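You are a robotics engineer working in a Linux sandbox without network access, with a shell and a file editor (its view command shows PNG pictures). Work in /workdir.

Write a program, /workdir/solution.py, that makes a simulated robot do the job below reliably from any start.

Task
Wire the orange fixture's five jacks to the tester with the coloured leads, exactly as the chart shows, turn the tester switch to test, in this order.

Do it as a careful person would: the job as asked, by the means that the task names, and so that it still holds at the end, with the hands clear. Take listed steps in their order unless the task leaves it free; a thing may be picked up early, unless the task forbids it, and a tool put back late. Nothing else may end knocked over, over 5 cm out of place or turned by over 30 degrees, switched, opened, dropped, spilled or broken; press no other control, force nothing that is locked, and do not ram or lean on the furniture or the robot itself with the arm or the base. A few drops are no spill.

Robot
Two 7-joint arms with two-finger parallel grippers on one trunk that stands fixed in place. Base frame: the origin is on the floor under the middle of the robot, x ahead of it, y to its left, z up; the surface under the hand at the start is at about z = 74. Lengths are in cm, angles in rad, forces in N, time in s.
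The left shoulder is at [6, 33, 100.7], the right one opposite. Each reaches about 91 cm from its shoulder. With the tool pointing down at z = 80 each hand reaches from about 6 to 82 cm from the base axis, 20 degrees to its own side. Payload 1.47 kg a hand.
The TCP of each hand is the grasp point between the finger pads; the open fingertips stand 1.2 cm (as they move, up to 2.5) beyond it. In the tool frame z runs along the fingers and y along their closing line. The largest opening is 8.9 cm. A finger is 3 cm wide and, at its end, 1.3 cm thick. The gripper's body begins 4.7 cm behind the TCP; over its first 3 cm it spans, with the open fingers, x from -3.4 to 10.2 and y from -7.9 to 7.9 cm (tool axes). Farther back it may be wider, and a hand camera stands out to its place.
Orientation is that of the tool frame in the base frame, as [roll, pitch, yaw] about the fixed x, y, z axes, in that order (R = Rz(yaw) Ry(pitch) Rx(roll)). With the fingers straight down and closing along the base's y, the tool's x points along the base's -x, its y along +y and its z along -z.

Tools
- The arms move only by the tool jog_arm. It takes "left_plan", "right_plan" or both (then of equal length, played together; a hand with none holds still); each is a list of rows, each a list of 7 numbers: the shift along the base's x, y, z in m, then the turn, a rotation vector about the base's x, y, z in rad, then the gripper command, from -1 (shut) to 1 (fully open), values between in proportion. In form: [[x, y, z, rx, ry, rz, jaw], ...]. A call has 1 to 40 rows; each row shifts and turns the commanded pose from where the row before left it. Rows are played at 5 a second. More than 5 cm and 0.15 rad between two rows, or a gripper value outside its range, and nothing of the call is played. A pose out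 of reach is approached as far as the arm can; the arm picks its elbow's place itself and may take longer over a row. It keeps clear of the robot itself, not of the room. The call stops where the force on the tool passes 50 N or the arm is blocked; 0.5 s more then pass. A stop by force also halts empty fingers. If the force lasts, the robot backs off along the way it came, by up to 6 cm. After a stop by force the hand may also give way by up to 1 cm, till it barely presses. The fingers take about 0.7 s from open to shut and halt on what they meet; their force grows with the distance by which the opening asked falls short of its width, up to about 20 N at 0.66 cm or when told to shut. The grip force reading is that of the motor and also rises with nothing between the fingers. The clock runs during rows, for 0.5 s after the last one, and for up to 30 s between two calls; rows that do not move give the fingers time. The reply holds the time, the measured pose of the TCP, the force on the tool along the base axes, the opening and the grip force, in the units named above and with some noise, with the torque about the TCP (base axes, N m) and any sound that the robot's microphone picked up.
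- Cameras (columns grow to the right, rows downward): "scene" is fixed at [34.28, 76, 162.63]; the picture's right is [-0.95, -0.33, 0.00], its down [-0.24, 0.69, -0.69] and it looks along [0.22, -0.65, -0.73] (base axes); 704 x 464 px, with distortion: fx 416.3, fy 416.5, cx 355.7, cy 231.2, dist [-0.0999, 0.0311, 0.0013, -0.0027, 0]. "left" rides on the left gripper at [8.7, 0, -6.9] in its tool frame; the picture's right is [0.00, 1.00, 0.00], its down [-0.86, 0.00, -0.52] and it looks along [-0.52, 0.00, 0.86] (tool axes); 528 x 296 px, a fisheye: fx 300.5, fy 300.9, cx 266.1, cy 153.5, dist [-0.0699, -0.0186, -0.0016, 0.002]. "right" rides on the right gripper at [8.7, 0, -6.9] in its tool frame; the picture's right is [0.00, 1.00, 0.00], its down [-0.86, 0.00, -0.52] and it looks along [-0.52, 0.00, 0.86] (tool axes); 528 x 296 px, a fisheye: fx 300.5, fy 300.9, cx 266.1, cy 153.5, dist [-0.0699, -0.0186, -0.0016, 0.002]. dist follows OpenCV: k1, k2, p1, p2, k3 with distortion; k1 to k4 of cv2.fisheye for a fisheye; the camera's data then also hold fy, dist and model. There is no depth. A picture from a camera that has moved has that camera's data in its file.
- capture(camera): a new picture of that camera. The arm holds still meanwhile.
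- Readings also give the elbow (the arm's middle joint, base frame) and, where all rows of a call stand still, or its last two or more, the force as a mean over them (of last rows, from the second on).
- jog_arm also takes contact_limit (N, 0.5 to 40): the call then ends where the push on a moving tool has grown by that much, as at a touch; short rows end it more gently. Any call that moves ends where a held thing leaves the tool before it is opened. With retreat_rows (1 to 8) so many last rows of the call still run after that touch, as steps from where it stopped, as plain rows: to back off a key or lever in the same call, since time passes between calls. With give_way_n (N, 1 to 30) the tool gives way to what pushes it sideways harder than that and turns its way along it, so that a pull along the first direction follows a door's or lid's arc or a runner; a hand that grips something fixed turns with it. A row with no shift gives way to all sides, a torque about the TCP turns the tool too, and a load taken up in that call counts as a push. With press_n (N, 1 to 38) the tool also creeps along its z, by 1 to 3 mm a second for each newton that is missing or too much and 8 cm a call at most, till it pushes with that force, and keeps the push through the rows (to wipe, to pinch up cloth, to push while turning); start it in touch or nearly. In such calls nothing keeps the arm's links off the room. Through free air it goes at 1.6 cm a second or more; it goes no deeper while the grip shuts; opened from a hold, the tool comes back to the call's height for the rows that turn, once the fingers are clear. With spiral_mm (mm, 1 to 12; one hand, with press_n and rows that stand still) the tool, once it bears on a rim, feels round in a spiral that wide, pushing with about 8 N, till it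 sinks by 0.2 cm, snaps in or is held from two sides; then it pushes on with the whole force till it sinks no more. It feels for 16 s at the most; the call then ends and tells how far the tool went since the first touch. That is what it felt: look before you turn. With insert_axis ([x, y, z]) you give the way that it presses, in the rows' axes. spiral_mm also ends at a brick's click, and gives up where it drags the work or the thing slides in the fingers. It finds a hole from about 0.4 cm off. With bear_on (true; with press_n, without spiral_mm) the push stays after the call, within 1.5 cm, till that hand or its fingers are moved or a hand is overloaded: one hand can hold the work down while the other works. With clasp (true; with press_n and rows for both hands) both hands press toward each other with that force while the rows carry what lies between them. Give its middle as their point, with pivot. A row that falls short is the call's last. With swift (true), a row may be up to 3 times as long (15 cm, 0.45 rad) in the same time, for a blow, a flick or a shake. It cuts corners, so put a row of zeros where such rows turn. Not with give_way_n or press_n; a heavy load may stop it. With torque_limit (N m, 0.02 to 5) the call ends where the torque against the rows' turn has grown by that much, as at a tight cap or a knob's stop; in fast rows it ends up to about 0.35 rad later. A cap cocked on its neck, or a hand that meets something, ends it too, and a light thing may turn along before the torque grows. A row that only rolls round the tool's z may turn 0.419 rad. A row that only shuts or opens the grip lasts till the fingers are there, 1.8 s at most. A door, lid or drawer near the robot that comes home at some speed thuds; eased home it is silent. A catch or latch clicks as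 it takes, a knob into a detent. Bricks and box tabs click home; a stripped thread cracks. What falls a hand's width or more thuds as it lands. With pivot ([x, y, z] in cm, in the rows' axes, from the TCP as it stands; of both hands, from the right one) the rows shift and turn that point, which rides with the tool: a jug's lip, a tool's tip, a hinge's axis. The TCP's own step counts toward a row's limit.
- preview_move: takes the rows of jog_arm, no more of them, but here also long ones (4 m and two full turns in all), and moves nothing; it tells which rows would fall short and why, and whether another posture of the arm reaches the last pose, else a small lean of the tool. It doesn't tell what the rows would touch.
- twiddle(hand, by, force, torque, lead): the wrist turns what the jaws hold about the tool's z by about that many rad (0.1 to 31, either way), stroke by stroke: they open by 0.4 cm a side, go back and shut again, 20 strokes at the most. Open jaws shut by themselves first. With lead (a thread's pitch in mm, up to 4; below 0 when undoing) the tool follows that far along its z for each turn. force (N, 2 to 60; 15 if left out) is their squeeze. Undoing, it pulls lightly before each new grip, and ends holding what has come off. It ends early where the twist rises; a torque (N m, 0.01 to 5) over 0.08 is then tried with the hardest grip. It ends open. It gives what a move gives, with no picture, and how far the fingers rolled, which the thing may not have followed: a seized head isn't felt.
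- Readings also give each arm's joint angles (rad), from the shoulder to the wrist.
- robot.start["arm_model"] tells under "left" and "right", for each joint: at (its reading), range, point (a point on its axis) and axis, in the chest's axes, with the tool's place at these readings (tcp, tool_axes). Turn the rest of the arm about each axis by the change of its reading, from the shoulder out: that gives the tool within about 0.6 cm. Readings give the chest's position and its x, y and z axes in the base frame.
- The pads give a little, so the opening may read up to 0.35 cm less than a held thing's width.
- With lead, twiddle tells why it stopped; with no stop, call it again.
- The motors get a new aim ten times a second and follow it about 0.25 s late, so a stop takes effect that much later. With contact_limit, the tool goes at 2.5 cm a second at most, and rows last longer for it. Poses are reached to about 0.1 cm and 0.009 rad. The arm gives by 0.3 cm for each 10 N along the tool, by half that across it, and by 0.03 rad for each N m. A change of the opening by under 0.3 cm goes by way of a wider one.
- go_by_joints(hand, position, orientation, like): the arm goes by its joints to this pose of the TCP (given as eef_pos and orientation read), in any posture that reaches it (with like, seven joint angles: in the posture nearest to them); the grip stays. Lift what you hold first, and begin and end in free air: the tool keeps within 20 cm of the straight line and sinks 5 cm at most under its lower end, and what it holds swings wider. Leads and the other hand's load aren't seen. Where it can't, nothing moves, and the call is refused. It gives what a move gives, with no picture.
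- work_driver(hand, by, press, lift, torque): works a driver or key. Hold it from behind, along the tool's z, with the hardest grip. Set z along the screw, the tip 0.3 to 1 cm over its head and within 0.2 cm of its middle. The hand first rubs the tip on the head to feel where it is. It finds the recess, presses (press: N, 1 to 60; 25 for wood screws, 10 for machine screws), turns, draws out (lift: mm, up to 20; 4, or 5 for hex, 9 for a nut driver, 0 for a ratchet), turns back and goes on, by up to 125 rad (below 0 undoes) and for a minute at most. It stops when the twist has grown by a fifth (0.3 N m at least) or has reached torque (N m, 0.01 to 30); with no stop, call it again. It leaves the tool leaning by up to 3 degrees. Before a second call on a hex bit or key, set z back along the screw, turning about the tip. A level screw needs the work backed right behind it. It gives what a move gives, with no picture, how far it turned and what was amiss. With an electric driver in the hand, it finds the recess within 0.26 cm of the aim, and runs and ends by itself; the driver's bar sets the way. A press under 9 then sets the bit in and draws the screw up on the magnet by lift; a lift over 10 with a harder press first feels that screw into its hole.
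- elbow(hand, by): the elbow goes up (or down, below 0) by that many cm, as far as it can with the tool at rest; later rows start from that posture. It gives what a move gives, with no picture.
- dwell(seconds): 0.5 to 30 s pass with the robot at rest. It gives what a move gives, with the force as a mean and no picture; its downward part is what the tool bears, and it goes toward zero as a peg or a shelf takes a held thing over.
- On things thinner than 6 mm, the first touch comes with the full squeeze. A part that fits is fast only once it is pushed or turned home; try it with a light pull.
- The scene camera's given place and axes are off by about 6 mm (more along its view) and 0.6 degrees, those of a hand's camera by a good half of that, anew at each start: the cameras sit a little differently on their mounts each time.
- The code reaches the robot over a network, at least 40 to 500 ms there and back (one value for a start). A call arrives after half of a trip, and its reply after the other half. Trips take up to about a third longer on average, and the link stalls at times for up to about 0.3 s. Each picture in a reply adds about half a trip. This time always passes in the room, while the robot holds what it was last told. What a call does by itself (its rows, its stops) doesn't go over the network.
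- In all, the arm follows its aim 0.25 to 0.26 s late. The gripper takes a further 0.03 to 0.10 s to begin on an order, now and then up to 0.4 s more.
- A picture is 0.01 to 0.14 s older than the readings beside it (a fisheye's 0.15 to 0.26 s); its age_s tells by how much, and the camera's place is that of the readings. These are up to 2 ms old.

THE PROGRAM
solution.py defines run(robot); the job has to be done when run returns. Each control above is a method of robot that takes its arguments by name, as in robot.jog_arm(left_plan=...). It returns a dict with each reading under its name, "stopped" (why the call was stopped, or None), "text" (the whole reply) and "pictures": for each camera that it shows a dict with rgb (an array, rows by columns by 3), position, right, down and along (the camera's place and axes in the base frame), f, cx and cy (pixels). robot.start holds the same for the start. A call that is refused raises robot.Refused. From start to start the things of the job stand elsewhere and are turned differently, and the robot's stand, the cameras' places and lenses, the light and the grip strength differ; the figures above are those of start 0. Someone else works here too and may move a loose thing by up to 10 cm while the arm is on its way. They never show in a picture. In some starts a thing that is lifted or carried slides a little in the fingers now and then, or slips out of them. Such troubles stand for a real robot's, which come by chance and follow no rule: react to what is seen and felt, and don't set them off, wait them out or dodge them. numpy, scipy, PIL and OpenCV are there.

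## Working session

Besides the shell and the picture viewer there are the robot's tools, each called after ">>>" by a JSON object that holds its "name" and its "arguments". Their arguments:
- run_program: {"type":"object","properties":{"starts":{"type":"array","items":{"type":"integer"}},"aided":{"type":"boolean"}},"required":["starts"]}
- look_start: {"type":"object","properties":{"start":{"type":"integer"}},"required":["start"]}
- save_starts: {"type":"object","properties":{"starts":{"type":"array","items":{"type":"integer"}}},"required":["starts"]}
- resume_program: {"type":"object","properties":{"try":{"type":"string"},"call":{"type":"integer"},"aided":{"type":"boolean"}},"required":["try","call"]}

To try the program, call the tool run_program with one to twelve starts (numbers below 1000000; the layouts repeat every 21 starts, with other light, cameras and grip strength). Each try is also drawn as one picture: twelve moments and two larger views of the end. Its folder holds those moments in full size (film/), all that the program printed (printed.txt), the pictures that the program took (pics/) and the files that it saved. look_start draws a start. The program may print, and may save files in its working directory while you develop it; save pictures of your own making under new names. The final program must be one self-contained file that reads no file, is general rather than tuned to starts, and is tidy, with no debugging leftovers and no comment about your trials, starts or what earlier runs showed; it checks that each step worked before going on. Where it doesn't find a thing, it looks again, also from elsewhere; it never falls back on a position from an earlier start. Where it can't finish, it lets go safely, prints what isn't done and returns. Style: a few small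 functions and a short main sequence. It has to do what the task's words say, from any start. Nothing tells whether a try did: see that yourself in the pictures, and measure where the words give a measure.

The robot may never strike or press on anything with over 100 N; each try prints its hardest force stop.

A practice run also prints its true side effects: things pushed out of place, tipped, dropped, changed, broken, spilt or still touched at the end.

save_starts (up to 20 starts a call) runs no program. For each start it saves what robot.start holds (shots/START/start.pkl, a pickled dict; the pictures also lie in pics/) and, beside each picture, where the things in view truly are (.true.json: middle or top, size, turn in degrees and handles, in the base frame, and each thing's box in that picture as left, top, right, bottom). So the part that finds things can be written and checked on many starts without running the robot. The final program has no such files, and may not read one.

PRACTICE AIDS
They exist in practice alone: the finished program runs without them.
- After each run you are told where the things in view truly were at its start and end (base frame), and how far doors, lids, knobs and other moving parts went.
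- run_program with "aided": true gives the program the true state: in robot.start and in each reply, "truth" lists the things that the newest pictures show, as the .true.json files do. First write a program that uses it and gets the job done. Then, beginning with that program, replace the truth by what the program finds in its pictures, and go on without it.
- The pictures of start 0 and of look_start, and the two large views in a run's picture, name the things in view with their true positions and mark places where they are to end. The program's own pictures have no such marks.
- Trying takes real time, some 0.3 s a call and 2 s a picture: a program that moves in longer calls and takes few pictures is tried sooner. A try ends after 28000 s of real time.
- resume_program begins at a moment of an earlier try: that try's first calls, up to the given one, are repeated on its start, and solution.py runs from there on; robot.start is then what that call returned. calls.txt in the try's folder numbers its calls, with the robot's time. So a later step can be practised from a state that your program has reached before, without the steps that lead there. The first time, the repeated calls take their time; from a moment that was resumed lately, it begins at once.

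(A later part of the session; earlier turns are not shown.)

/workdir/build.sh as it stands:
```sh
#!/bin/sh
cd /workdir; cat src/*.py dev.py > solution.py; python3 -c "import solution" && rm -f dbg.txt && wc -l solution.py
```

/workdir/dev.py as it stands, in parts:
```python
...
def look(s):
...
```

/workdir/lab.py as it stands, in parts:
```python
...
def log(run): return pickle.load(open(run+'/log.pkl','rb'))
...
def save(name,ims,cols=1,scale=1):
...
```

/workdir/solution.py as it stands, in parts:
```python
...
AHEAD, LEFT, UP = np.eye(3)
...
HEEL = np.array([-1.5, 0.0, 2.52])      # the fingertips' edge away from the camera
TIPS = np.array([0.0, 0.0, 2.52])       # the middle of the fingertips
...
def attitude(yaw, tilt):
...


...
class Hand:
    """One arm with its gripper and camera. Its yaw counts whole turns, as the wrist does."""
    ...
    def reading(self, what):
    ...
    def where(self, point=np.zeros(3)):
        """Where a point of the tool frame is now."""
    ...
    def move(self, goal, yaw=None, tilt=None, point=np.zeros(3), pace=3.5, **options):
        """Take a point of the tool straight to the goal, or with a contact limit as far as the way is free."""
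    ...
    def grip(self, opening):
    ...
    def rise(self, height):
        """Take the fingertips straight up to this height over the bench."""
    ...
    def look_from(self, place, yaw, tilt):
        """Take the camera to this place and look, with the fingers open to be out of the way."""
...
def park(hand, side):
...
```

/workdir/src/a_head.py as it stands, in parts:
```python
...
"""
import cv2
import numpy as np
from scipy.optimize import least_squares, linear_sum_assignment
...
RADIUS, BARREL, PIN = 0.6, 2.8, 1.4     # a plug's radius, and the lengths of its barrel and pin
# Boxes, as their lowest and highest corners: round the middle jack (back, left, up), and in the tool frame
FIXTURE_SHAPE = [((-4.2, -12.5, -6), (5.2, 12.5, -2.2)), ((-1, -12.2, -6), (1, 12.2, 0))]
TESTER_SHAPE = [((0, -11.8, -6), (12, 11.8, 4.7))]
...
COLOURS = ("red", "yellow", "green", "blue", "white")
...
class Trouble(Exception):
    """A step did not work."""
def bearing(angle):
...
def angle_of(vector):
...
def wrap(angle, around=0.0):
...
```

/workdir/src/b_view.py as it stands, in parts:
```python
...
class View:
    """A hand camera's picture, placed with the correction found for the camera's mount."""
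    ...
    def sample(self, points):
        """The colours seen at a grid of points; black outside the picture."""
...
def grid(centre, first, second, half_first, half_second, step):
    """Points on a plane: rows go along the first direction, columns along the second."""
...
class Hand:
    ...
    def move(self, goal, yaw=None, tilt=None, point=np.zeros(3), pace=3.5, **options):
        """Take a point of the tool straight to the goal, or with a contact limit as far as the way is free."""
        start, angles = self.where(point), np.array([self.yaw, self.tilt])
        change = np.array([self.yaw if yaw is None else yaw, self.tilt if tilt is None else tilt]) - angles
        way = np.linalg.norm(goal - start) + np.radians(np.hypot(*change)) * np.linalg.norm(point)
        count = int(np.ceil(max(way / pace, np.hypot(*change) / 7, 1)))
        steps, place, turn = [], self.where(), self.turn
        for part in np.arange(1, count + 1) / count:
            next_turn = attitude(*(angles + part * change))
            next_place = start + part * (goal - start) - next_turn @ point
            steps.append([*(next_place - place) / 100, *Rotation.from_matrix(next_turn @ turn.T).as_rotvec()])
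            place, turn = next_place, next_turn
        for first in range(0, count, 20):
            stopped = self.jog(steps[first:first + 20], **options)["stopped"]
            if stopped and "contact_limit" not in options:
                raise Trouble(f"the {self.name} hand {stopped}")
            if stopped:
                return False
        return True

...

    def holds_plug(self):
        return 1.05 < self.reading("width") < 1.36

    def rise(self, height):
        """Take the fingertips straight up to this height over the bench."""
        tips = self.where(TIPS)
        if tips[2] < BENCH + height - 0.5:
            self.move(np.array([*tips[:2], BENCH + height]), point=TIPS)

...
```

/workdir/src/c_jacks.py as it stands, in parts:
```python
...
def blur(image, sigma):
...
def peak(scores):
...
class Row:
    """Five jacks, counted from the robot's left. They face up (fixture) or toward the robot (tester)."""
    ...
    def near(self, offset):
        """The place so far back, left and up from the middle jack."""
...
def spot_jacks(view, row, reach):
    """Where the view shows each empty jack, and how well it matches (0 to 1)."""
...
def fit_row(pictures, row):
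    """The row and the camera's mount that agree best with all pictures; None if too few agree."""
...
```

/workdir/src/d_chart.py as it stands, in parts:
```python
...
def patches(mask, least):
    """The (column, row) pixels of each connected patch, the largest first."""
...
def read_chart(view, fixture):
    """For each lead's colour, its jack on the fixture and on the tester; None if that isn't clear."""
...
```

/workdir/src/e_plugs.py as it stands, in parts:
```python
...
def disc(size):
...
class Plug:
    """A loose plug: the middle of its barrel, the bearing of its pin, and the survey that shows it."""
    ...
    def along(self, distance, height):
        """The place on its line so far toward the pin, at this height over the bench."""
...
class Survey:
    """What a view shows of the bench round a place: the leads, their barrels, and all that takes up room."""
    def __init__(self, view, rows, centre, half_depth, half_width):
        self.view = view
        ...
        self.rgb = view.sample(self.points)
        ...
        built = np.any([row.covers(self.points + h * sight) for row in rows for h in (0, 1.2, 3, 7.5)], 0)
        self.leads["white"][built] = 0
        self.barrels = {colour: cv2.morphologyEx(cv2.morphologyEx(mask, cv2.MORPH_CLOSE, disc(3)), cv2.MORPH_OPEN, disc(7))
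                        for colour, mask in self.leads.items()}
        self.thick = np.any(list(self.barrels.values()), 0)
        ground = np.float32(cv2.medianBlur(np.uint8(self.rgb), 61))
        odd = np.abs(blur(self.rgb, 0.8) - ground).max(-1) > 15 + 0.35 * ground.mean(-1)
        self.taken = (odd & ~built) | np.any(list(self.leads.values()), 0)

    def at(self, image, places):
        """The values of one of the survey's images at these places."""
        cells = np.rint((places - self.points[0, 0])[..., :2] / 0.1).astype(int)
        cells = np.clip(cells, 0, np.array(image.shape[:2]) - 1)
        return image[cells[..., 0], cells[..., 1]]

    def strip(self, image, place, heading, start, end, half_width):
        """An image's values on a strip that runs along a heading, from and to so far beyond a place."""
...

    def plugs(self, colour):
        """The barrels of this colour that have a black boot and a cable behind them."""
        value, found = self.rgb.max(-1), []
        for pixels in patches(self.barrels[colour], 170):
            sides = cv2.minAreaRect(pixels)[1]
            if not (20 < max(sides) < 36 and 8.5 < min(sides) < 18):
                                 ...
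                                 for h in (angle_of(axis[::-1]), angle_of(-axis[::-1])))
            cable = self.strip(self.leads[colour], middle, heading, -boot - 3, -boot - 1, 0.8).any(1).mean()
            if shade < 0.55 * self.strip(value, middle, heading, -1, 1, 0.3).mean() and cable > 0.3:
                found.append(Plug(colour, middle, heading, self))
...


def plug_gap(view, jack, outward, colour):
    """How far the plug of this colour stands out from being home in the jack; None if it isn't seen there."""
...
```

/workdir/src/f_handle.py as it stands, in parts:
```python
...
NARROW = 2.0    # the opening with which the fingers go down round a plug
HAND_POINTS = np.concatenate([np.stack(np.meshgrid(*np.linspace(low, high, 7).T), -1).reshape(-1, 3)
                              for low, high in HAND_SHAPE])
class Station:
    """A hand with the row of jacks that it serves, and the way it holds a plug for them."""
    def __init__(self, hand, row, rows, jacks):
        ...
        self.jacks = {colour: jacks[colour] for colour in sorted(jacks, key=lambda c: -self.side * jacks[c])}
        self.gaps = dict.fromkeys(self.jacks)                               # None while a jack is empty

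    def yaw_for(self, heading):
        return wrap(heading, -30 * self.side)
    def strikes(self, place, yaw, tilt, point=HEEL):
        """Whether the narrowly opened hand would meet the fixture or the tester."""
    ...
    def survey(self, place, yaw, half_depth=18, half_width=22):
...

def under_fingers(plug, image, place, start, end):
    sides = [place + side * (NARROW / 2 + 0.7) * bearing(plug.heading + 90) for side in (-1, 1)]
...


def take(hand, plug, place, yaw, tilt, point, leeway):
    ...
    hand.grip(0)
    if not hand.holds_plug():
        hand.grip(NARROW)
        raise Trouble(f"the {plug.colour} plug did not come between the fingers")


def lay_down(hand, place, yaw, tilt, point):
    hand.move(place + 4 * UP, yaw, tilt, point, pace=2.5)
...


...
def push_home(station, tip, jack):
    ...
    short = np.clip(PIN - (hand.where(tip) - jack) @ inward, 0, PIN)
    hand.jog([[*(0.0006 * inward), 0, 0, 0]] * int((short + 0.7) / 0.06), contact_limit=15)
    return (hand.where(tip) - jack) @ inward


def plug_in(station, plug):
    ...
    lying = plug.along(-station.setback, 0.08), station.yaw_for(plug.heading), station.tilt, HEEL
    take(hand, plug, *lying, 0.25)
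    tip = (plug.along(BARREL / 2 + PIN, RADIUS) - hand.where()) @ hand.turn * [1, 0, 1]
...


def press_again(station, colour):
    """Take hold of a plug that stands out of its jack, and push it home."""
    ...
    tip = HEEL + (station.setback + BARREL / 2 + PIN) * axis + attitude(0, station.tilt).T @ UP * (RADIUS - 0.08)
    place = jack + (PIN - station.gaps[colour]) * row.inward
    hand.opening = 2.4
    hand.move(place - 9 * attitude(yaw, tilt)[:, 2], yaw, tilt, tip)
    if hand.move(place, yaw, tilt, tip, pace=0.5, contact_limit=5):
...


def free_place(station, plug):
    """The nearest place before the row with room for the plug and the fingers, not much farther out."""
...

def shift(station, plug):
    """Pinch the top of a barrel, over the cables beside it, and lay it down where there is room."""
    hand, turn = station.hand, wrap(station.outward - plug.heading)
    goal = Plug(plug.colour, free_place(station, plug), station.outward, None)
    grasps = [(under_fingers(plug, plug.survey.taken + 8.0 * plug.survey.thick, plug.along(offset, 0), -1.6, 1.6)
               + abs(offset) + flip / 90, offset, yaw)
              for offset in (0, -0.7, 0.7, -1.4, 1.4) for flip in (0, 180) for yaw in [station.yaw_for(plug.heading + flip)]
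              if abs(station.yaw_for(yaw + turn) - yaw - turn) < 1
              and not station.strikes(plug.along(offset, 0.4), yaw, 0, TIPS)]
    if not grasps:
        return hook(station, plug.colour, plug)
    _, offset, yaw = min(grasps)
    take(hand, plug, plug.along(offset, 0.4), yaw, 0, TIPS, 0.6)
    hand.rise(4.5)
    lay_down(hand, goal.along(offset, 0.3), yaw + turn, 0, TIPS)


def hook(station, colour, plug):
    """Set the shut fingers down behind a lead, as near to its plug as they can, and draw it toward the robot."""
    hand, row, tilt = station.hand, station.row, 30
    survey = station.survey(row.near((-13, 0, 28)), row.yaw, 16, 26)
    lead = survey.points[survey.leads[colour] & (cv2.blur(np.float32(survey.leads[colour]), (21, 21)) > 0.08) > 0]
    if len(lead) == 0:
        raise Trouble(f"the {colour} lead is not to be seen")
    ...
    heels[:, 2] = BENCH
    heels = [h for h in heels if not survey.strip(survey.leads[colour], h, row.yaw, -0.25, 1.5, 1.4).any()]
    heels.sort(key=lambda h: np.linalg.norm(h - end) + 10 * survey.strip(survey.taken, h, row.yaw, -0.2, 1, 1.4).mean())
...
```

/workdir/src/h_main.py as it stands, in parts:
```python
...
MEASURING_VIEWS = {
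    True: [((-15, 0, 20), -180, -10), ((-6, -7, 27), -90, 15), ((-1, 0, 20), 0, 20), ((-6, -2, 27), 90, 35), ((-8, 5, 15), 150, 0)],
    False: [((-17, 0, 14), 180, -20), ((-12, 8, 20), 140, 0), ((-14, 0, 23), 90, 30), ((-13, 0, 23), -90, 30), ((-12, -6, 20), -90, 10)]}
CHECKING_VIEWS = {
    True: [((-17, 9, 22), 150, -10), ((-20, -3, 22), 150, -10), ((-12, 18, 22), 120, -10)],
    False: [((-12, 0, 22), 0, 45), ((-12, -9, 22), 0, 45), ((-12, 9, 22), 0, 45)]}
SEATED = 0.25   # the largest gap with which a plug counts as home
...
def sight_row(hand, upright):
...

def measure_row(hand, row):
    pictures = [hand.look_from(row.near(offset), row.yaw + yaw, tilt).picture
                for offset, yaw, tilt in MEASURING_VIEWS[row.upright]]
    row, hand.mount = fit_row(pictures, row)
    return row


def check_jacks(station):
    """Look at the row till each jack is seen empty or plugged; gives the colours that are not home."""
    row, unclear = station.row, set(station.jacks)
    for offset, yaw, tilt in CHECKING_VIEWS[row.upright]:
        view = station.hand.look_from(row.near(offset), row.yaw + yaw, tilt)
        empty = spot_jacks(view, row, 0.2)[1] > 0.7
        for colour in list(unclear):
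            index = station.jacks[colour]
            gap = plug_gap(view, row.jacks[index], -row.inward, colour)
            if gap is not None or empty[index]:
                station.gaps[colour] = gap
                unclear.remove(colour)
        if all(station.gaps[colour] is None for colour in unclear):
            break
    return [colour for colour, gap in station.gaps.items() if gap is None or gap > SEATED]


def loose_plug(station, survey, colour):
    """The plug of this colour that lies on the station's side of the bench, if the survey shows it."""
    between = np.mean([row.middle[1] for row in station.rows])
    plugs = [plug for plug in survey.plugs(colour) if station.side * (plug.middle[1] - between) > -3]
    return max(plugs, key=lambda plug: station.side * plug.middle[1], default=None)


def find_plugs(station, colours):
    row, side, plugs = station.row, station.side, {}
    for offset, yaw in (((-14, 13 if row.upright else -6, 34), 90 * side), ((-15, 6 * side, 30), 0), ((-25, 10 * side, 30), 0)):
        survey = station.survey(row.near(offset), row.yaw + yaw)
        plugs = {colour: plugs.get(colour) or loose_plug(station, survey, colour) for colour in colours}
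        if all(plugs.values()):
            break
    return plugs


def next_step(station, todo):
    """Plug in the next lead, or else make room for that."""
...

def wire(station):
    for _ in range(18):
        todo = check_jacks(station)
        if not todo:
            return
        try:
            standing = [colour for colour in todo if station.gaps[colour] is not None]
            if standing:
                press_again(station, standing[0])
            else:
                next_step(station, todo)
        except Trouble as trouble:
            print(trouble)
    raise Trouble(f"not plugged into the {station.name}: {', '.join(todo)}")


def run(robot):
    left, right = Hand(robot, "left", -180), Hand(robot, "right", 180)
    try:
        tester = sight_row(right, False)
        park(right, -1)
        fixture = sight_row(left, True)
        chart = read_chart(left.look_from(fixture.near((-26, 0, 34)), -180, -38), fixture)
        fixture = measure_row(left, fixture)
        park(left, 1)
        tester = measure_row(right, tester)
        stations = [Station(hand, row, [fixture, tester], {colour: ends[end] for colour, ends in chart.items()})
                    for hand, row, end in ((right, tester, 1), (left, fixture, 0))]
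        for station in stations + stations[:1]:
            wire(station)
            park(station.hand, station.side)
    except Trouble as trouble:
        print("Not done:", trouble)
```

```bash
cd /workdir && awk '/^73.3 PLUG_IN/{f=1} f{print} /^103.6/{exit}' runs/017_start6/dbg.txt | sed 's/ q \[[^]]*\]//' | cut -c1-330 | head -22; echo; awk '/^338.1 SHIFT/{f=1} f{print} /^387.4/{exit}' runs/017_start6/dbg.txt | sed 's/ q \[[^]]*\]//' | cut -c1-150 | grep -v '#' | sed -n '4,13p;24,40p'; echo; awk '/^599.0 PLUG_IN/{f=1} f{print} /^635.1/{exit}' runs/017_start6/dbg.txt | sed 's/ q \[[^]]*\]//' | cut -c1-300 | sed -n '13,24p'; grep -B3 "white@.66.9" runs/017_start6/dbg.txt | grep '#'
```

```text
73.3 PLUG_IN tester green@[62.1, -16.5],-88 crowd 0.00
   . r 74.7 [ 61.81 -15.18  85.94] y-88 t15 F [0.1 0.1 0.4] w 1.96 
   . r 78.0 [ 62.08 -15.41  78.9 ] y-88 t15 F [-0.4  0.3  0. ] w 1.96 
   . r 79.5 [ 61.95 -15.5   76.93] y-89 t15 F [ 1.5 -0.6  0. ] w 1.96 
   . r 80.7 [ 61.95 -15.5   76.91] y-89 t15 F [0.3 0.8 0.8] w 1.23 
   . r 81.8 [ 61.96 -15.5   76.92] y-89 t15 F [-0.1  0.1  0.1] w 1.23 
   # 19 plug_in
   . r 82.6 [ 61.83 -15.53  79.29] y-88 t15 F [-1.3  0.3  0.7] w 1.23 
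   . r 84.0 [ 61.82 -12.55  86.37] y-89 t15 F [-0.1  0.3 -0.3] w 1.23 
   . r 87.1 [59.66  1.54 84.16] y0 t15 F [ 0.4 -0.6 -0.1] w 1.23 
   . r 89.5 [61.93  1.33 80.23] y0 t15 F [-0.1  0.  -0.1] w 1.23 
   . r 90.6 [61.9   1.33 80.23] y0 t15 F [ 0.1  0.1 -0.2] w 1.23 
   # 20 plug_in
   . r 91.8 [63.41  1.36 80.13] y-0 t15 F [-0.8 -0.6 -0.4] w 1.23 
   . r 97.2 [65.48  1.48 80.14] y-0 t8 F [ 0.1  0.1 -1.2] w 1.23 stopped in row 5 (right hand): it sank and bears again, or is held from two sides; the commanded pose is now the measured one
   ! heard: snap
   . r 100.2 [65.56  1.49 80.04] y-0 t8 F [-1.4  0.1 -0.3] w 1.23 stopped in row 11 (right hand): the force on the tool changed by as much as was asked; the commanded pose now lies on the row's line, as far along as the tool got
97.2 push_home -> 1.44
   . r 101.2 [65.53  1.49 80.03] y-0 t8 F [ 0.7 -0.1 -2.2] w 1.23 
   # 21 plug_in
   . r 102.5 [65.57  1.5  80.13] y-0 t8 F [0.2 0.1 0.1] w 2.61 
   . r 103.6 [64.63  1.62 86.04] y-1 t8 F [ 0.1 -0.2  0.1] w 2.61 

338.1 free_place -> [45.6  37.14 74.6 ]
   . l 346.4 [55.4  38.54 85.77] y88 t-0 F [-0.7  0.4  0.8] w 2.01 
   . l 349.7 [55.44 38.65 79.11] y88 t-0 F [0.5 0.7 0.4] w 2.01 
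   . l 351.2 [55.55 38.64 77.14] y88 t-0 F [0.8 1.  1.8] w 2.01 
   . l 352.4 [55.49 38.61 77.14] y88 t-0 F [-0.7  0.8  2. ] w 1.11 
   . l 353.4 [55.56 38.5  79.18] y87 t-0 F [-1.1 -1.   1.6] w 0.0 stopped in row 2 (left hand): the held thing left the tool; the commanded pose is no
353.4 TROUBLE shift the left hand stopped in row 2 (left hand): the held thing left the tool; the commanded pose is now the measured one
353.4 TROUBLE next_step the left hand stopped in row 2 (left hand): the held thing left the tool; the commanded pose is now the measured one
   . l 354.8 [55.4  38.58 89.22] y87 t-0 F [-0.4  0.3  0.4] w 0.0 
   . l 357.3 [58.59 25.1  95.03] y150 t-10 F [-0.3 -0.5  0.3] w 8.89 
365.7 free_place -> [45.6  37.14 74.6 ]
   . l 373.8 [55.43 38.58 85.84] y89 t-0 F [0.7 0.  0.9] w 1.96 
   . l 377.1 [55.31 38.52 79.13] y89 t0 F [ 0.4 -1.   0. ] w 1.96 
   . l 378.7 [55.59 38.62 77.1 ] y89 t0 F [-0.5  1.6  2.9] w 1.96 
   . l 380.0 [55.56 38.59 77.06] y89 t0 F [0.3 0.8 4.6] w 1.2 
   . l 381.0 [55.49 38.62 80.79] y89 t0 F [0.6 0.2 0.3] w 1.2 
   . l 382.8 [45.49 37.71 80.76] y89 t-0 F [-0.6 -0.3  0.1] w 1.2 
   . l 385.3 [45.72 37.72 77.1 ] y90 t-0 F [-0.2  0.   0.2] w 1.2 stopped in row 8 (left hand): the force on the tool changed by as much as was asked;
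   . l 386.5 [45.71 37.71 77.1 ] y90 t-0 F [-0.5 -0.6 -0.4] w 1.96 
   . l 387.4 [45.67 37.78 81.52] y90 t-0 F [0.1 0.5 0. ] w 1.96 
   . l 388.6 [45.7  37.79 89.53] y91 t0 F [-1.2 -0.4 -0.2] w 1.96 
   . l 391.1 [58.56 25.07 94.9 ] y150 t-10 F [0.4 0.3 0.1] w 8.9 
   . l 392.1 [58.55 25.02 94.85] y149 t-10 F [ 0.1 -0.5 -0.4] w 8.9 
387.4 check_jacks fixture white:None blue:None green:None yellow:None red:None

   # 107 plug_in
   . l 616.7 [64.95 30.66 82.93] y150 t-45 F [-0.5  0.5  0. ] w 1.2 
   . l 628.3 [65.1  30.74 81.07] y151 t-46 F [-1.3 -1.1  1. ] w 1.23 stopped in row 5 (left hand): it sank and bears again, or is held from two sides; the commanded pose is now the measured one
   ! heard: snap
   . l 631.0 [65.22 30.67 81.02] y151 t-46 F [-6.3 -1.4  9.3] w 1.23 
628.3 push_home -> 1.49
   . l 632.1 [65.22 30.67 81.02] y151 t-46 F [-5.6 -1.6 10.6] w 1.23 
   # 108 plug_in
   . l 634.2 [65.17 30.67 81.02] y151 t-47 F [-0.1  0.4 -0.2] w 2.67 
   . l 635.1 [61.29 32.86 84.52] y151 t-46 F [-0.1  0.7  0.5] w 2.67 
   . l 636.1 [61.3  32.89 88.72] y151 t-46 F [-0.2  0.8 -0.6] w 2.67 
   . l 638.1 [58.67 25.37 94.94] y150 t-10 F [-0.3  0.5 -0.4] w 8.88 
   # 56 find_plugs
```

```bash
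cd /workdir && cat > x2.py <<'E'
def _run(robot):
    L,R=Hand(robot,'left',-180),Hand(robot,'right',180)
    print([k for k in robot.start if not k.startswith(('left','right'))])
    park(R,-1)
    L.look_from(np.array([50,25,106.]),0,20); L.look_from(np.array([52,30,104.]),90,31); L.look()
    L.opening=2.0
    for tilt in (45,35):
      for x,y in ((59.2,30),(60.3,30),(60.3,24)):
        h=np.array([x,y,74.6])
        L.move(h+9*UP,90,tilt,HEEL); ok=L.move(h,90,tilt,HEEL,pace=0.5,contact_limit=3); print(tilt,x,y,ok,L.where(HEEL)[2].round(2)); L.rise(9)
    park(L,1)
    K=np.array([72.8,-7,82.5])
    for yaw in (0,):
        R.look_from(K+[-6,0,20],yaw,40)
    for yaw,t in ((225,0),(45,20)):
        turn=attitude(yaw,t); place=K+[0,0,1.3]-turn@TIPS
        n=20; a=np.array([R.yaw,R.tilt]); b=np.array([yaw,t]); rows=[]
        for k in range(n):
            rows.append([*((place-R.where())/100/n),*Rotation.from_matrix(attitude(*(a+(b-a)*(k+1)/n))@attitude(*(a+(b-a)*k/n)).T).as_rotvec(),0])
        r=robot.preview_move(right_plan=[[float(v) for v in x] for x in rows]); print(yaw,r['text'][:200])
    R.opening=3.0
    R.move(K+[0,0,9],45,20,TIPS); R.move(K+[0,0,3.5],45,20,TIPS,contact_limit=4)
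    print(R.move(K+[0,0,1.7],45,20,TIPS,pace=0.4,contact_limit=3),R.where(TIPS),R.where(HEEL)); R.grip(0); print('w',R.reading('width')); R.look()
    for yaw in range(35,-56,-10):
        ok=R.move(R.where(TIPS)*[0,0,1]+K*[1,1,0],yaw,20,TIPS); print(yaw,R.yaw.round(1),R.reading('torque'),R.reading('wrist_force'),R.reading('width'),[l for l in R.reply['text'].split('\n') if 'heard' in l],R.reply.get('heard'))
        if abs(R.reading('torque')[2])>0.35: break
    R.grip(3); R.rise(20)
    R.look_from(K+[-6,0,20],0,40)
E
cat src/*.py dev.py x2.py > solution.py
```

```text
(no output)
```

>>> {"name": "run_program", "arguments": {"starts": [2]}}

```text
start 2: the program ran to its end; ended at 92 s after 57 calls; force stops 0; side effects: none; picture: runs/018_start2/film.png
truly, at the start (base frame, cm): red test lead middle [52.6, 5.8, 74.2]; red plug middle [52.6, 31.7, 74.6], turned -177.0 degrees; red plug middle [52.6, -20.1, 74.6], turned -2.0 degrees; yellow test lead middle [46.5, 14.9, 74.3]; yellow plug middle [45.2, 40.6, 74.6], turned 2.0 degrees; yellow plug middle [46.8, -10.8, 74.6], turned -178.0 degrees; green test lead middle [59.8, 11.7, 74.2]; green plug middle [59.3, 37.6, 74.6], turned 1.0 degrees; green plug middle [60.4, -14.2, 74.6], turned -178.0 degrees; blue test lead middle [45.9, 6.8, 74.2]; blue plug middle [47.2, 32.4, 74.6], turned 2.0 degrees; blue plug middle [44.5, -19.0, 74.6], turned -4.0 degrees; white test lead middle [56.1, 8.2, 74.2]; white plug middle [56.1, 34.1, 74.6], turned -1.0 degrees; white plug middle [56.1, -17.7, 74.6], turned 0.0 degrees; tester switch middle [72.8, -7.0, 83.7], turned to 0.0 degrees (shut 0.0, open 90.0)
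truly, at the end (base frame, cm): red test lead middle [52.6, 5.8, 74.2]; red plug middle [52.6, 31.7, 74.6], turned -177.0 degrees; red plug middle [52.6, -20.1, 74.6], turned -2.0 degrees; yellow test lead middle [46.5, 14.9, 74.3]; yellow plug middle [45.2, 40.6, 74.6], turned 2.0 degrees; yellow plug middle [46.8, -10.8, 74.6], turned -178.0 degrees; green test lead middle [59.8, 11.7, 74.2]; green plug middle [59.3, 37.6, 74.6], turned 1.0 degrees; green plug middle [60.4, -14.2, 74.6], turned -178.0 degrees; blue test lead middle [45.9, 6.8, 74.2]; blue plug middle [47.2, 32.4, 74.6], turned 2.0 degrees; blue plug middle [44.5, -19.0, 74.6], turned -4.0 degrees; white test lead middle [56.1, 8.2, 74.2]; white plug middle [56.1, 34.1, 74.6], turned -1.0 degrees; white plug middle [56.1, -17.7, 74.6], turned 0.0 degrees; tester switch middle [72.8, -7.0, 83.7], turned to 90.0 degrees (shut 0.0, open 90.0)
truly, parts that move: tester switch turns from 0 (shut) to 90 (open) degrees: 0 at the start, 0 to 90 on the way, 90 at the end
['stopped', 'text', 'time', 'chest position', 'chest axes', 'pictures', 'arm_model']
45 59.2 30 True 74.7
45 60.3 30 True 74.58
45 60.3 24 True 74.7
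35 59.2 30 True 74.69
35 60.3 30 True 74.49
35 60.3 24 True 74.77
225 right hand would fall short: row 13, 14, 15, 16, 17, 18, 19, 20 (row 13: the arm is stretched; short by 0.7 cm and 0.227 rad; another posture of the arm reaches the last pose)
45 every row is in reach
True [72.9  -6.99 84.22] [71.9  -7.98 83.69]
w 1.0
35 35.2 [ 0.25 -0.3   0.06] [1.5 5.  0.2] 1.0 [] None
25 25.0 [ 0.28 -0.37  0.07] [2.8 4.7 0.2] 1.0 [] None
15 15.1 [0.   0.22 0.05] [3.9 6.5 0.2] 1.0 [] None
5 4.8 [ 0.19 -0.02  0.03] [7.  7.3 0.4] 1.0 [] None
-5 -4.8 [ 0.16 -0.38  0.05] [10.  10.1  0. ] 1.0 [] None
-15 -15.0 [0.17 0.01 0.09] [12.7 10.9  0.4] 1.0 [] None
-25 -24.8 [ 0.18 -0.1   0.15] [14.5 12.2  0. ] 1.0 [] None
-35 -34.8 [ 0.16 -0.29  0.17] [17.1 12.8 -0.5] 1.0 [] None
-45 -45.0 [ 0.15 -0.28  0.25] [20.5 14.5 -1. ] 1.0 ['heard: click'] click
-55 -53.6 [ 0.19 -0.13  1.06] [20.4 14.6 -1.4] 1.44 [] None
```

```bash
cd /workdir && python3 - <<'E'
from lab import *
L=[l for l in log('runs/018_start2') if l.get('hand')=='right']
ims=[np.asarray(l['picture']['rgb']) for l in L]
L=log('runs/017_start6'); ims.append(L[56]['picture']['rgb'])
k=[l for l in L if l['tag']=='check_jacks' and l['hand']=='right'][-1]; ims.append(k['picture']['rgb'])
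k=[l for l in L if l['tag']=='check_jacks' and l['hand']=='left'][-1]; ims.append(k['picture']['rgb'])
save('a',ims,3,1)
E
```

```text
(no output)
```

View /workdir/v/a.png

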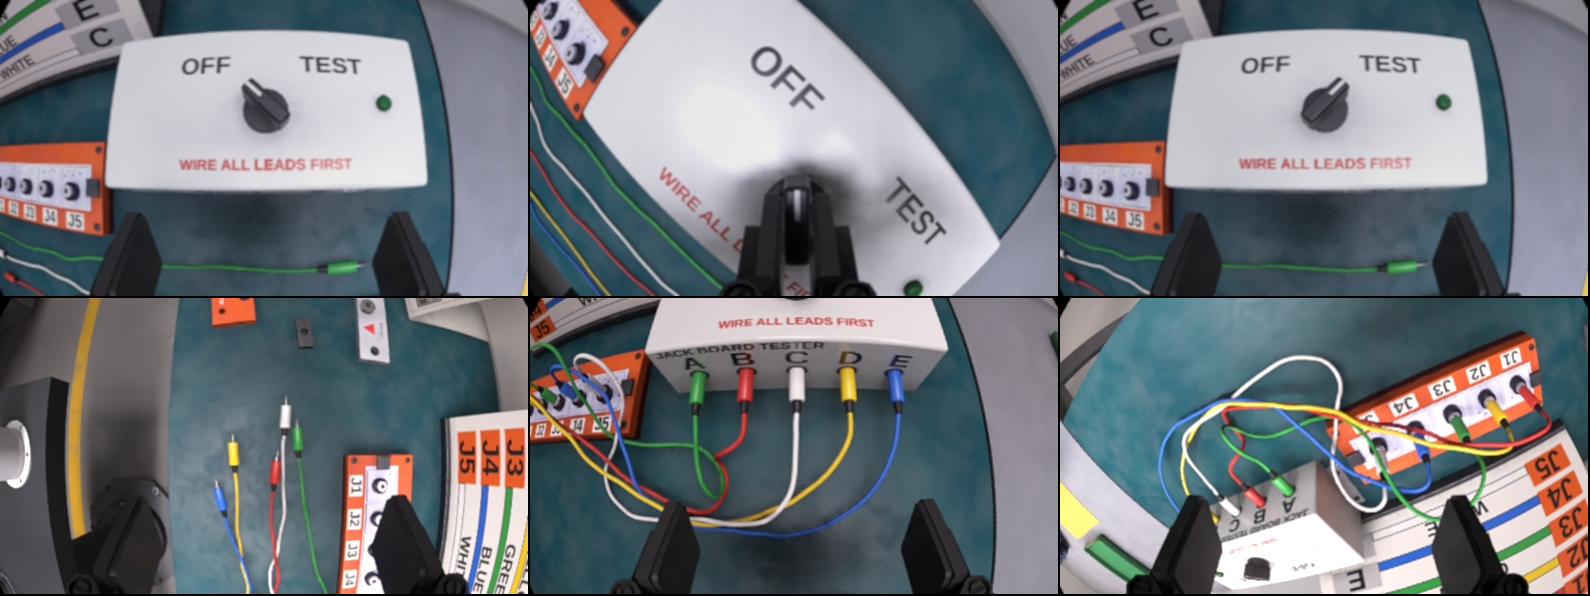

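```bash
cd /workdir && cat >> lab.py <<'E'
def rows_of(L): return [Row(l['upright'],l['middle'],l['yaw'],l['pitch']) for l in L if l['tag']=='row']
def view_of(l): return View(l['picture'],l['mount'])
def paint(S):
    k=S.taken[...,None]*np.array([90,90,90.])
    for c,col in zip(COLOURS,((255,0,0),(255,255,0),(0,255,0),(0,0,255),(255,255,255))): k[S.leads[c]>0]=col
    k[S.thick>0]=0.6*k[S.thick>0]+np.array([100,0,100])
    return k[::-1,::-1]
E
python3 - <<'E'
from lab import *
L=log('runs/017_start6'); R=rows_of(L)
S=Survey(view_of(L[56]),R,np.array([58,42]),14,16)
ims=[S.rgb[::-1,::-1],paint(S)]
L=log('runs/017_start14'); R=rows_of(L)
l=[l for l in L if l['tag']=='next_step' and l['hand']=='left'][0]
S=Survey(view_of(l),R,np.array([54,30]),14,16)
ims+=[S.rgb[::-1,::-1],paint(S)]
save('a',ims,4,1.2)
E
```

```text
(no output)
```

View /workdir/v/a.png

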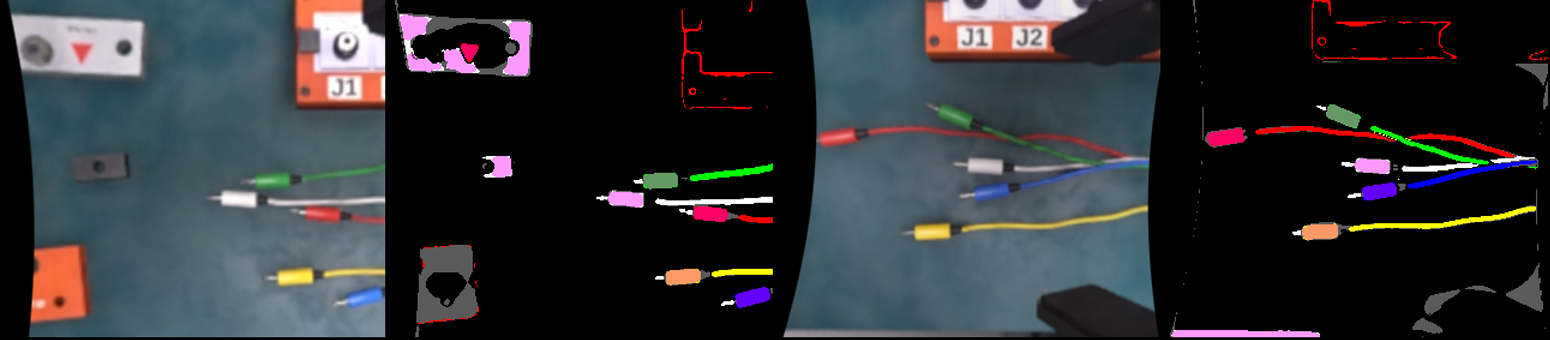

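```bash
cd /workdir && python3 - <<'E'
def sub(p,a,b):
    s=open(p).read(); assert a in s,(p,a); open(p,'w').write(s.replace(a,b))
def between(p,a,b,new):
    s=open(p).read(); i=s.index(a); j=s.index(b,i) if b else len(s); open(p,'w').write(s[:i]+new+s[j:])
sub('src/a_head.py','(5.2, 12.5, -2.2)','(5.2, 12.5, -2.4)')
sub('src/b_view.py','''if stopped and "contact_limit" not in options:''','''if stopped and not {"contact_limit", "torque_limit"} & set(options):''')
sub('src/b_view.py','or with a contact limit as far','or with a limit as far')
between('src/e_plugs.py','''        self.leads["white"][built] = 0''','    def at(self','''        self.leads["white"][built] = 0
        self.thick = np.zeros(built.shape, np.uint8)
        self.plugs = [plug for colour in COLOURS for plug in self.find_plugs(colour)]
        for plug in self.plugs:
            ends = [np.int32((plug.along(d, 0) - self.points[0, 0])[1::-1] / 0.1 + 0.5) for d in (-2.2, 2.6)]
            cv2.line(self.thick, *map(tuple, np.array(ends).tolist()), 1, 5)
        ground = np.float32(cv2.medianBlur(np.uint8(self.rgb), 61))
        odd = np.abs(blur(self.rgb, 0.8) - ground).max(-1) > 15 + 0.35 * ground.mean(-1)
        self.taken = np.any([odd, self.thick, *self.leads.values()], 0) & ~built
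        self.built = built

''')
between('src/e_plugs.py','    def plugs(self','            sides = cv2','''    def find_plugs(self, colour):
        """The barrels of this colour that have a black boot and a thin cable behind them."""
        lead, value, found = self.leads[colour], self.rgb.max(-1), []
        barrels = cv2.morphologyEx(cv2.morphologyEx(lead, cv2.MORPH_CLOSE, disc(3)), cv2.MORPH_OPEN, disc(7))
        self.thick |= barrels
        for pixels in patches(barrels, 170):
''')
sub('src/e_plugs.py','''            cable = self.strip(self.leads[colour], middle, heading, -boot - 3, -boot - 1, 0.8).any(1).mean()
            if shade < 0.55 * self.strip(value, middle, heading, -1, 1, 0.3).mean() and cable > 0.3:''','''            cable, wide = (self.strip(mask, middle, heading, -boot - 3, -boot - 1, 0.8).any(1).mean() for mask in (lead, barrels))
            if shade < 0.55 * self.strip(value, middle, heading, -1, 1, 0.3).mean() and cable - wide > 0.3:''')
f='src/f_handle.py'
sub(f,'''# None while a jack is empty
''','''# None while a jack is empty
        self.shifts, self.presses = Counter(), Counter()
''')
sub('src/a_head.py','import cv2\n','from collections import Counter\n\nimport cv2\n')
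between(f,'def under_fingers','def lay_down','''def under_fingers(plug, image, place, start, end, opening=NARROW):
    sides = [place + side * (opening / 2 + 0.7) * bearing(plug.heading + 90) for side in (-1, 1)]
    return sum(plug.survey.strip(image, side, plug.heading, start, end, 0.7).sum() for side in sides) / 100


def take(hand, plug, place, yaw, tilt, point, opening=NARROW):
    """Come down round the plug and shut the fingers on it."""
    hand.opening = opening
    hand.move(place + 9 * UP, yaw, tilt, point)
    if hand.move(place + 2.2 * UP, yaw, tilt, point, contact_limit=5):
        hand.move(place, yaw, tilt, point, pace=0.5, contact_limit=5)
    miss = hand.where(point) - place
    if miss[2] > 0.27 or np.hypot(*miss[:2]) > 0.5:
        raise Trouble(f"the fingers did not get down beside the {plug.colour} plug")
    hand.grip(0)
    if not opening - 0.95 < hand.reading("width") < 1.36:
        hand.grip(NARROW)
        raise Trouble(f"the {plug.colour} plug did not come between the fingers")


''')
sub(f,'take(hand, plug, *lying, 0.25)','take(hand, plug, *lying)')
sub(f,'''    if not hand.holds_plug():
        raise Trouble(f"the {plug.colour} plug slipped''','''    if hand.reading("width") < 1:
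        raise Trouble(f"the {plug.colour} plug slipped''')
between('src/b_view.py','    def holds_plug','    def rise','')
sub(f,'''int((short + 0.7) / 0.06)''','''int((short + 0.9) / 0.06)''')
sub(f,'''    place = jack + (PIN - station.gaps[colour]) * row.inward
''','''    place = jack + (PIN - station.gaps[colour]) * row.inward
    station.presses[colour] += 1
''')
between(f,'def shift','def hook','''def shift(station, plug):
    """Pinch a plug from above, over the cables beside it, and lay it down where there is room."""
    hand, turn = station.hand, wrap(station.outward - plug.heading)
    obstacles, grasps = plug.survey.taken + 8.0 * plug.survey.thick, []
    for offset, opening in PINCHES:
        yaws = [yaw for yaw in (station.yaw_for(plug.heading), station.yaw_for(plug.heading + 180))
                if np.isclose(station.yaw_for(yaw + turn), yaw + turn)
                and not station.strikes(plug.along(offset, 0.4), yaw, 0, TIPS)]
        cost = under_fingers(plug, obstacles, plug.along(offset, 0), -1.7, 1.7, opening) + 0.5 * abs(offset)
        grasps += [(cost, offset, opening, yaw) for yaw in yaws[:1]]
    tried = station.shifts[plug.colour] % 4
    station.shifts[plug.colour] += 1
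    if tried >= min(len(grasps), 3):
        return hook(station, plug.colour, plug)
    _, offset, opening, yaw = sorted(grasps)[tried]
    goal = Plug(plug.colour, free_place(station, plug), station.outward, None)
    take(hand, plug, plug.along(offset, 0.35), yaw, 0, TIPS, opening)
    hand.rise(4.5)
    lay_down(hand, goal.along(offset, 0.3), yaw + turn, 0, TIPS)


''')
sub(f,'''HAND_POINTS =''','''PINCHES = [(0, 1.9), (-1.6, 1.9), (1.6, 1.9), (3.15, 1.1), (-3.15, 1.3)]   # place along the plug, and opening
HAND_POINTS =''')
sub(f,'''    lead = survey.points[survey.leads[colour] & (cv2.blur(np.float32(survey.leads[colour]), (21, 21)) > 0.08) > 0]
''','''    mask = survey.leads[colour] & ~survey.built
    lead = survey.points[(mask > 0) & (cv2.blur(np.float32(mask), (21, 21)) > 0.08)]
''')
sub(f,'survey.strip(survey.leads[colour], h, row.yaw, -0.25','survey.strip(mask, h, row.yaw, -0.25')
h='src/h_main.py'
between(h,'def measure_row','def find_plugs','''def measure_row(hand, row):
    """Look at the row from all sides, to place both its jacks and the hand's camera."""
    pictures = []
    for higher in (0, 3, -1.5):
        pictures += [hand.look_from(row.near(offset) + higher * UP, row.yaw + yaw, tilt).picture
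                     for offset, yaw, tilt in MEASURING_VIEWS[row.upright]]
        fit = fit_row(pictures, row)
        if fit:
            row, hand.mount = fit
            return row
    raise Trouble("the jacks are not clearly seen")


def look_at_chart(hand, fixture):
    for offset, tilt in (((-26, 0, 34), -38), ((-20, 0, 28), -38), ((-26, 10, 36), -34), ((-26, -10, 36), -34), ((-32, 0, 40), -38)):
        chart = read_chart(hand.look_from(fixture.near(offset), fixture.yaw - 180, tilt), fixture)
        if chart:
            return chart
    raise Trouble("the chart cannot be read")


def check_jacks(station):
    """Look which plugs are in the row's jacks and how deep; gives the colours that are not home."""
    row, unseen, empty = station.row, set(station.jacks), set()
    for offset, yaw, tilt in CHECKING_VIEWS[row.upright]:
        view = station.hand.look_from(row.near(offset), row.yaw + yaw, tilt)
        matches = spot_jacks(view, row, 0.2)[1]
        empty |= {colour for colour in unseen if matches[station.jacks[colour]] > 0.7}
        for colour in list(unseen):
            gap = plug_gap(view, row.jacks[station.jacks[colour]], -row.inward, colour)
            if gap is not None and not (colour in empty and station.gaps[colour] is None):
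                station.gaps[colour] = gap
                unseen.remove(colour)
        if all(station.gaps[colour] is None for colour in unseen):
            break
    station.gaps.update(dict.fromkeys(unseen & empty))
    return [colour for colour, gap in station.gaps.items() if gap is None or gap > SEATED + 0.1 * station.presses[colour]]


def loose_plug(station, survey, colour):
    """The plug of this colour that lies on the station's side of the bench, if the survey shows it."""
    between = np.mean([row.middle[1] for row in station.rows])
    plugs = [p for p in survey.plugs if p.colour == colour and station.side * (p.middle[1] - between) > -3]
    return min(plugs, key=lambda p: np.linalg.norm(p.middle - station.row.near((-14, 10 * station.side, 0))), default=None)


''')
between(h,'def wire',None,'''def wire(station):
    """Bring all five plugs home in the station's row; tells whether there was anything to do."""
    for attempt in range(25):
        todo = check_jacks(station)
        if not todo:
            park(station.hand, station.side)
            return attempt > 0
        try:
            standing = [colour for colour in todo if station.gaps[colour] is not None]
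            if standing:
                press_again(station, standing[0])
            else:
                next_step(station, todo)
        except Trouble as trouble:
            print(f"Trying again, as {trouble}.")
    raise Trouble(f"these leads are not plugged into the {station.name}: {', '.join(todo)}")


def run(robot):
    left, right = Hand(robot, "left", -180), Hand(robot, "right", 180)
    try:
        tester = sight_row(right, False)
        park(right, -1)
        fixture = sight_row(left, True)
        chart = look_at_chart(left, fixture)
        fixture = measure_row(left, fixture)
        park(left, 1)
        tester = measure_row(right, tester)
        stations = [Station(hand, row, [fixture, tester], {colour: ends[end] for colour, ends in chart.items()})
                    for hand, row, end in ((right, tester, 1), (left, fixture, 0))]
        for turn in range(6):
            if not wire(stations[turn % 2]) and turn > 0:
                break
        else:
            raise Trouble("the plugs do not stay in")
        turn_switch(right, tester)
        park(right, -1)
    except Trouble as trouble:
        print("Not done:", trouble)
''')
open('src/g_switch.py','w').write('''

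# ---------------------------------------------------------------- the switch

TEST = -45      # the pointer's bearing at TEST, from the tester's back


def find_pointer(view, tester):
    """The middle of the dark knob on the tester's top and the bearing of its pointer; None if not seen."""
    step = 0.05
    points = grid(tester.near((5.6, 0, 5.8)), tester.back, tester.left, 4, 9, step)
    grey = view.sample(points).mean(-1)
    dark = cv2.morphologyEx(np.uint8(grey < 0.6 * np.median(grey)), cv2.MORPH_CLOSE, disc(13))
    depth = blur(cv2.distanceTransform(np.pad(dark, 1), cv2.DIST_L2, 0)[1:-1, 1:-1], 1.5) * step
    middle, radius = points[peak(depth)], depth.max()
    distance = np.linalg.norm(points - middle, axis=-1)
    nose = points[(dark > 0) & (distance > radius + 0.3) & (distance < radius + 0.8)]
    return (middle, angle_of(nose.mean(0) - middle)) if 1.1 < radius < 2 and len(nose) > 20 else None


def look_at_switch(hand, tester):
    for offset in ((5.2, 0, 24), (3, 3, 26), (3, -3, 22)):
        place = tester.near(offset)
        for _ in range(2):
            found = find_pointer(hand.look_from(place, tester.yaw, 31), tester)
            if not found:
                break
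            if np.hypot(*(found[0] - place)[:2]) < 1:
                return found
            place[:2] = found[0][:2]
    raise Trouble("the switch is not to be seen")


def turn_switch(hand, tester):
    """Grip the knob's bar and turn it till the picture shows its pointer at TEST."""
    for _ in range(4):
        middle, pointer = look_at_switch(hand, tester)
        if abs(wrap(pointer - tester.yaw - TEST)) < 10:
            return
        hand.opening = 3.0
        hand.move(middle + 7 * UP, pointer, 20, TIPS)
        hand.move(middle + 2.5 * UP, pointer, 20, TIPS, contact_limit=4)
        hand.move(middle + 0.7 * UP, pointer, 20, TIPS, pace=0.4, contact_limit=3)
        hand.grip(0)
        if 0.7 < hand.reading("width") < 1.6:
            hand.move(hand.where(TIPS), tester.yaw + TEST - 2, 20, TIPS, torque_limit=0.6)
        hand.grip(3.0)
        hand.rise(17)
    raise Trouble("the switch is not at TEST")
''')
E
python3 - <<'E'
from lab import *
L=[l for l in log('runs/018_start2') if l.get('hand')=='right']
T=Row(False,[67.7,-7,77.83],0)
for l in L: print(find_pointer(view_of(l),T))
L=log('runs/017_start6'); R=rows_of(L)
S=Survey(view_of(L[56]),R,np.array([53,34]),18,22); print([(p.colour,p.middle) for p in S.plugs])
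E
./build.sh
```

```text
(array([72.6 , -6.9 , 83.63]), np.float64(32.625458212011026))
None
(array([72.65, -6.85, 83.63]), np.float64(-32.79296422041657))
[('red', array([54.21, 31.13, 74.6 ])), ('yellow', array([48.99, 33.43, 74.6 ])), ('green', array([56.99, 35.27, 74.6 ])), ('blue', array([47.28, 27.61, 74.6 ])), ('white', array([55.46, 38.18, 74.6 ]))]
855 solution.py
```

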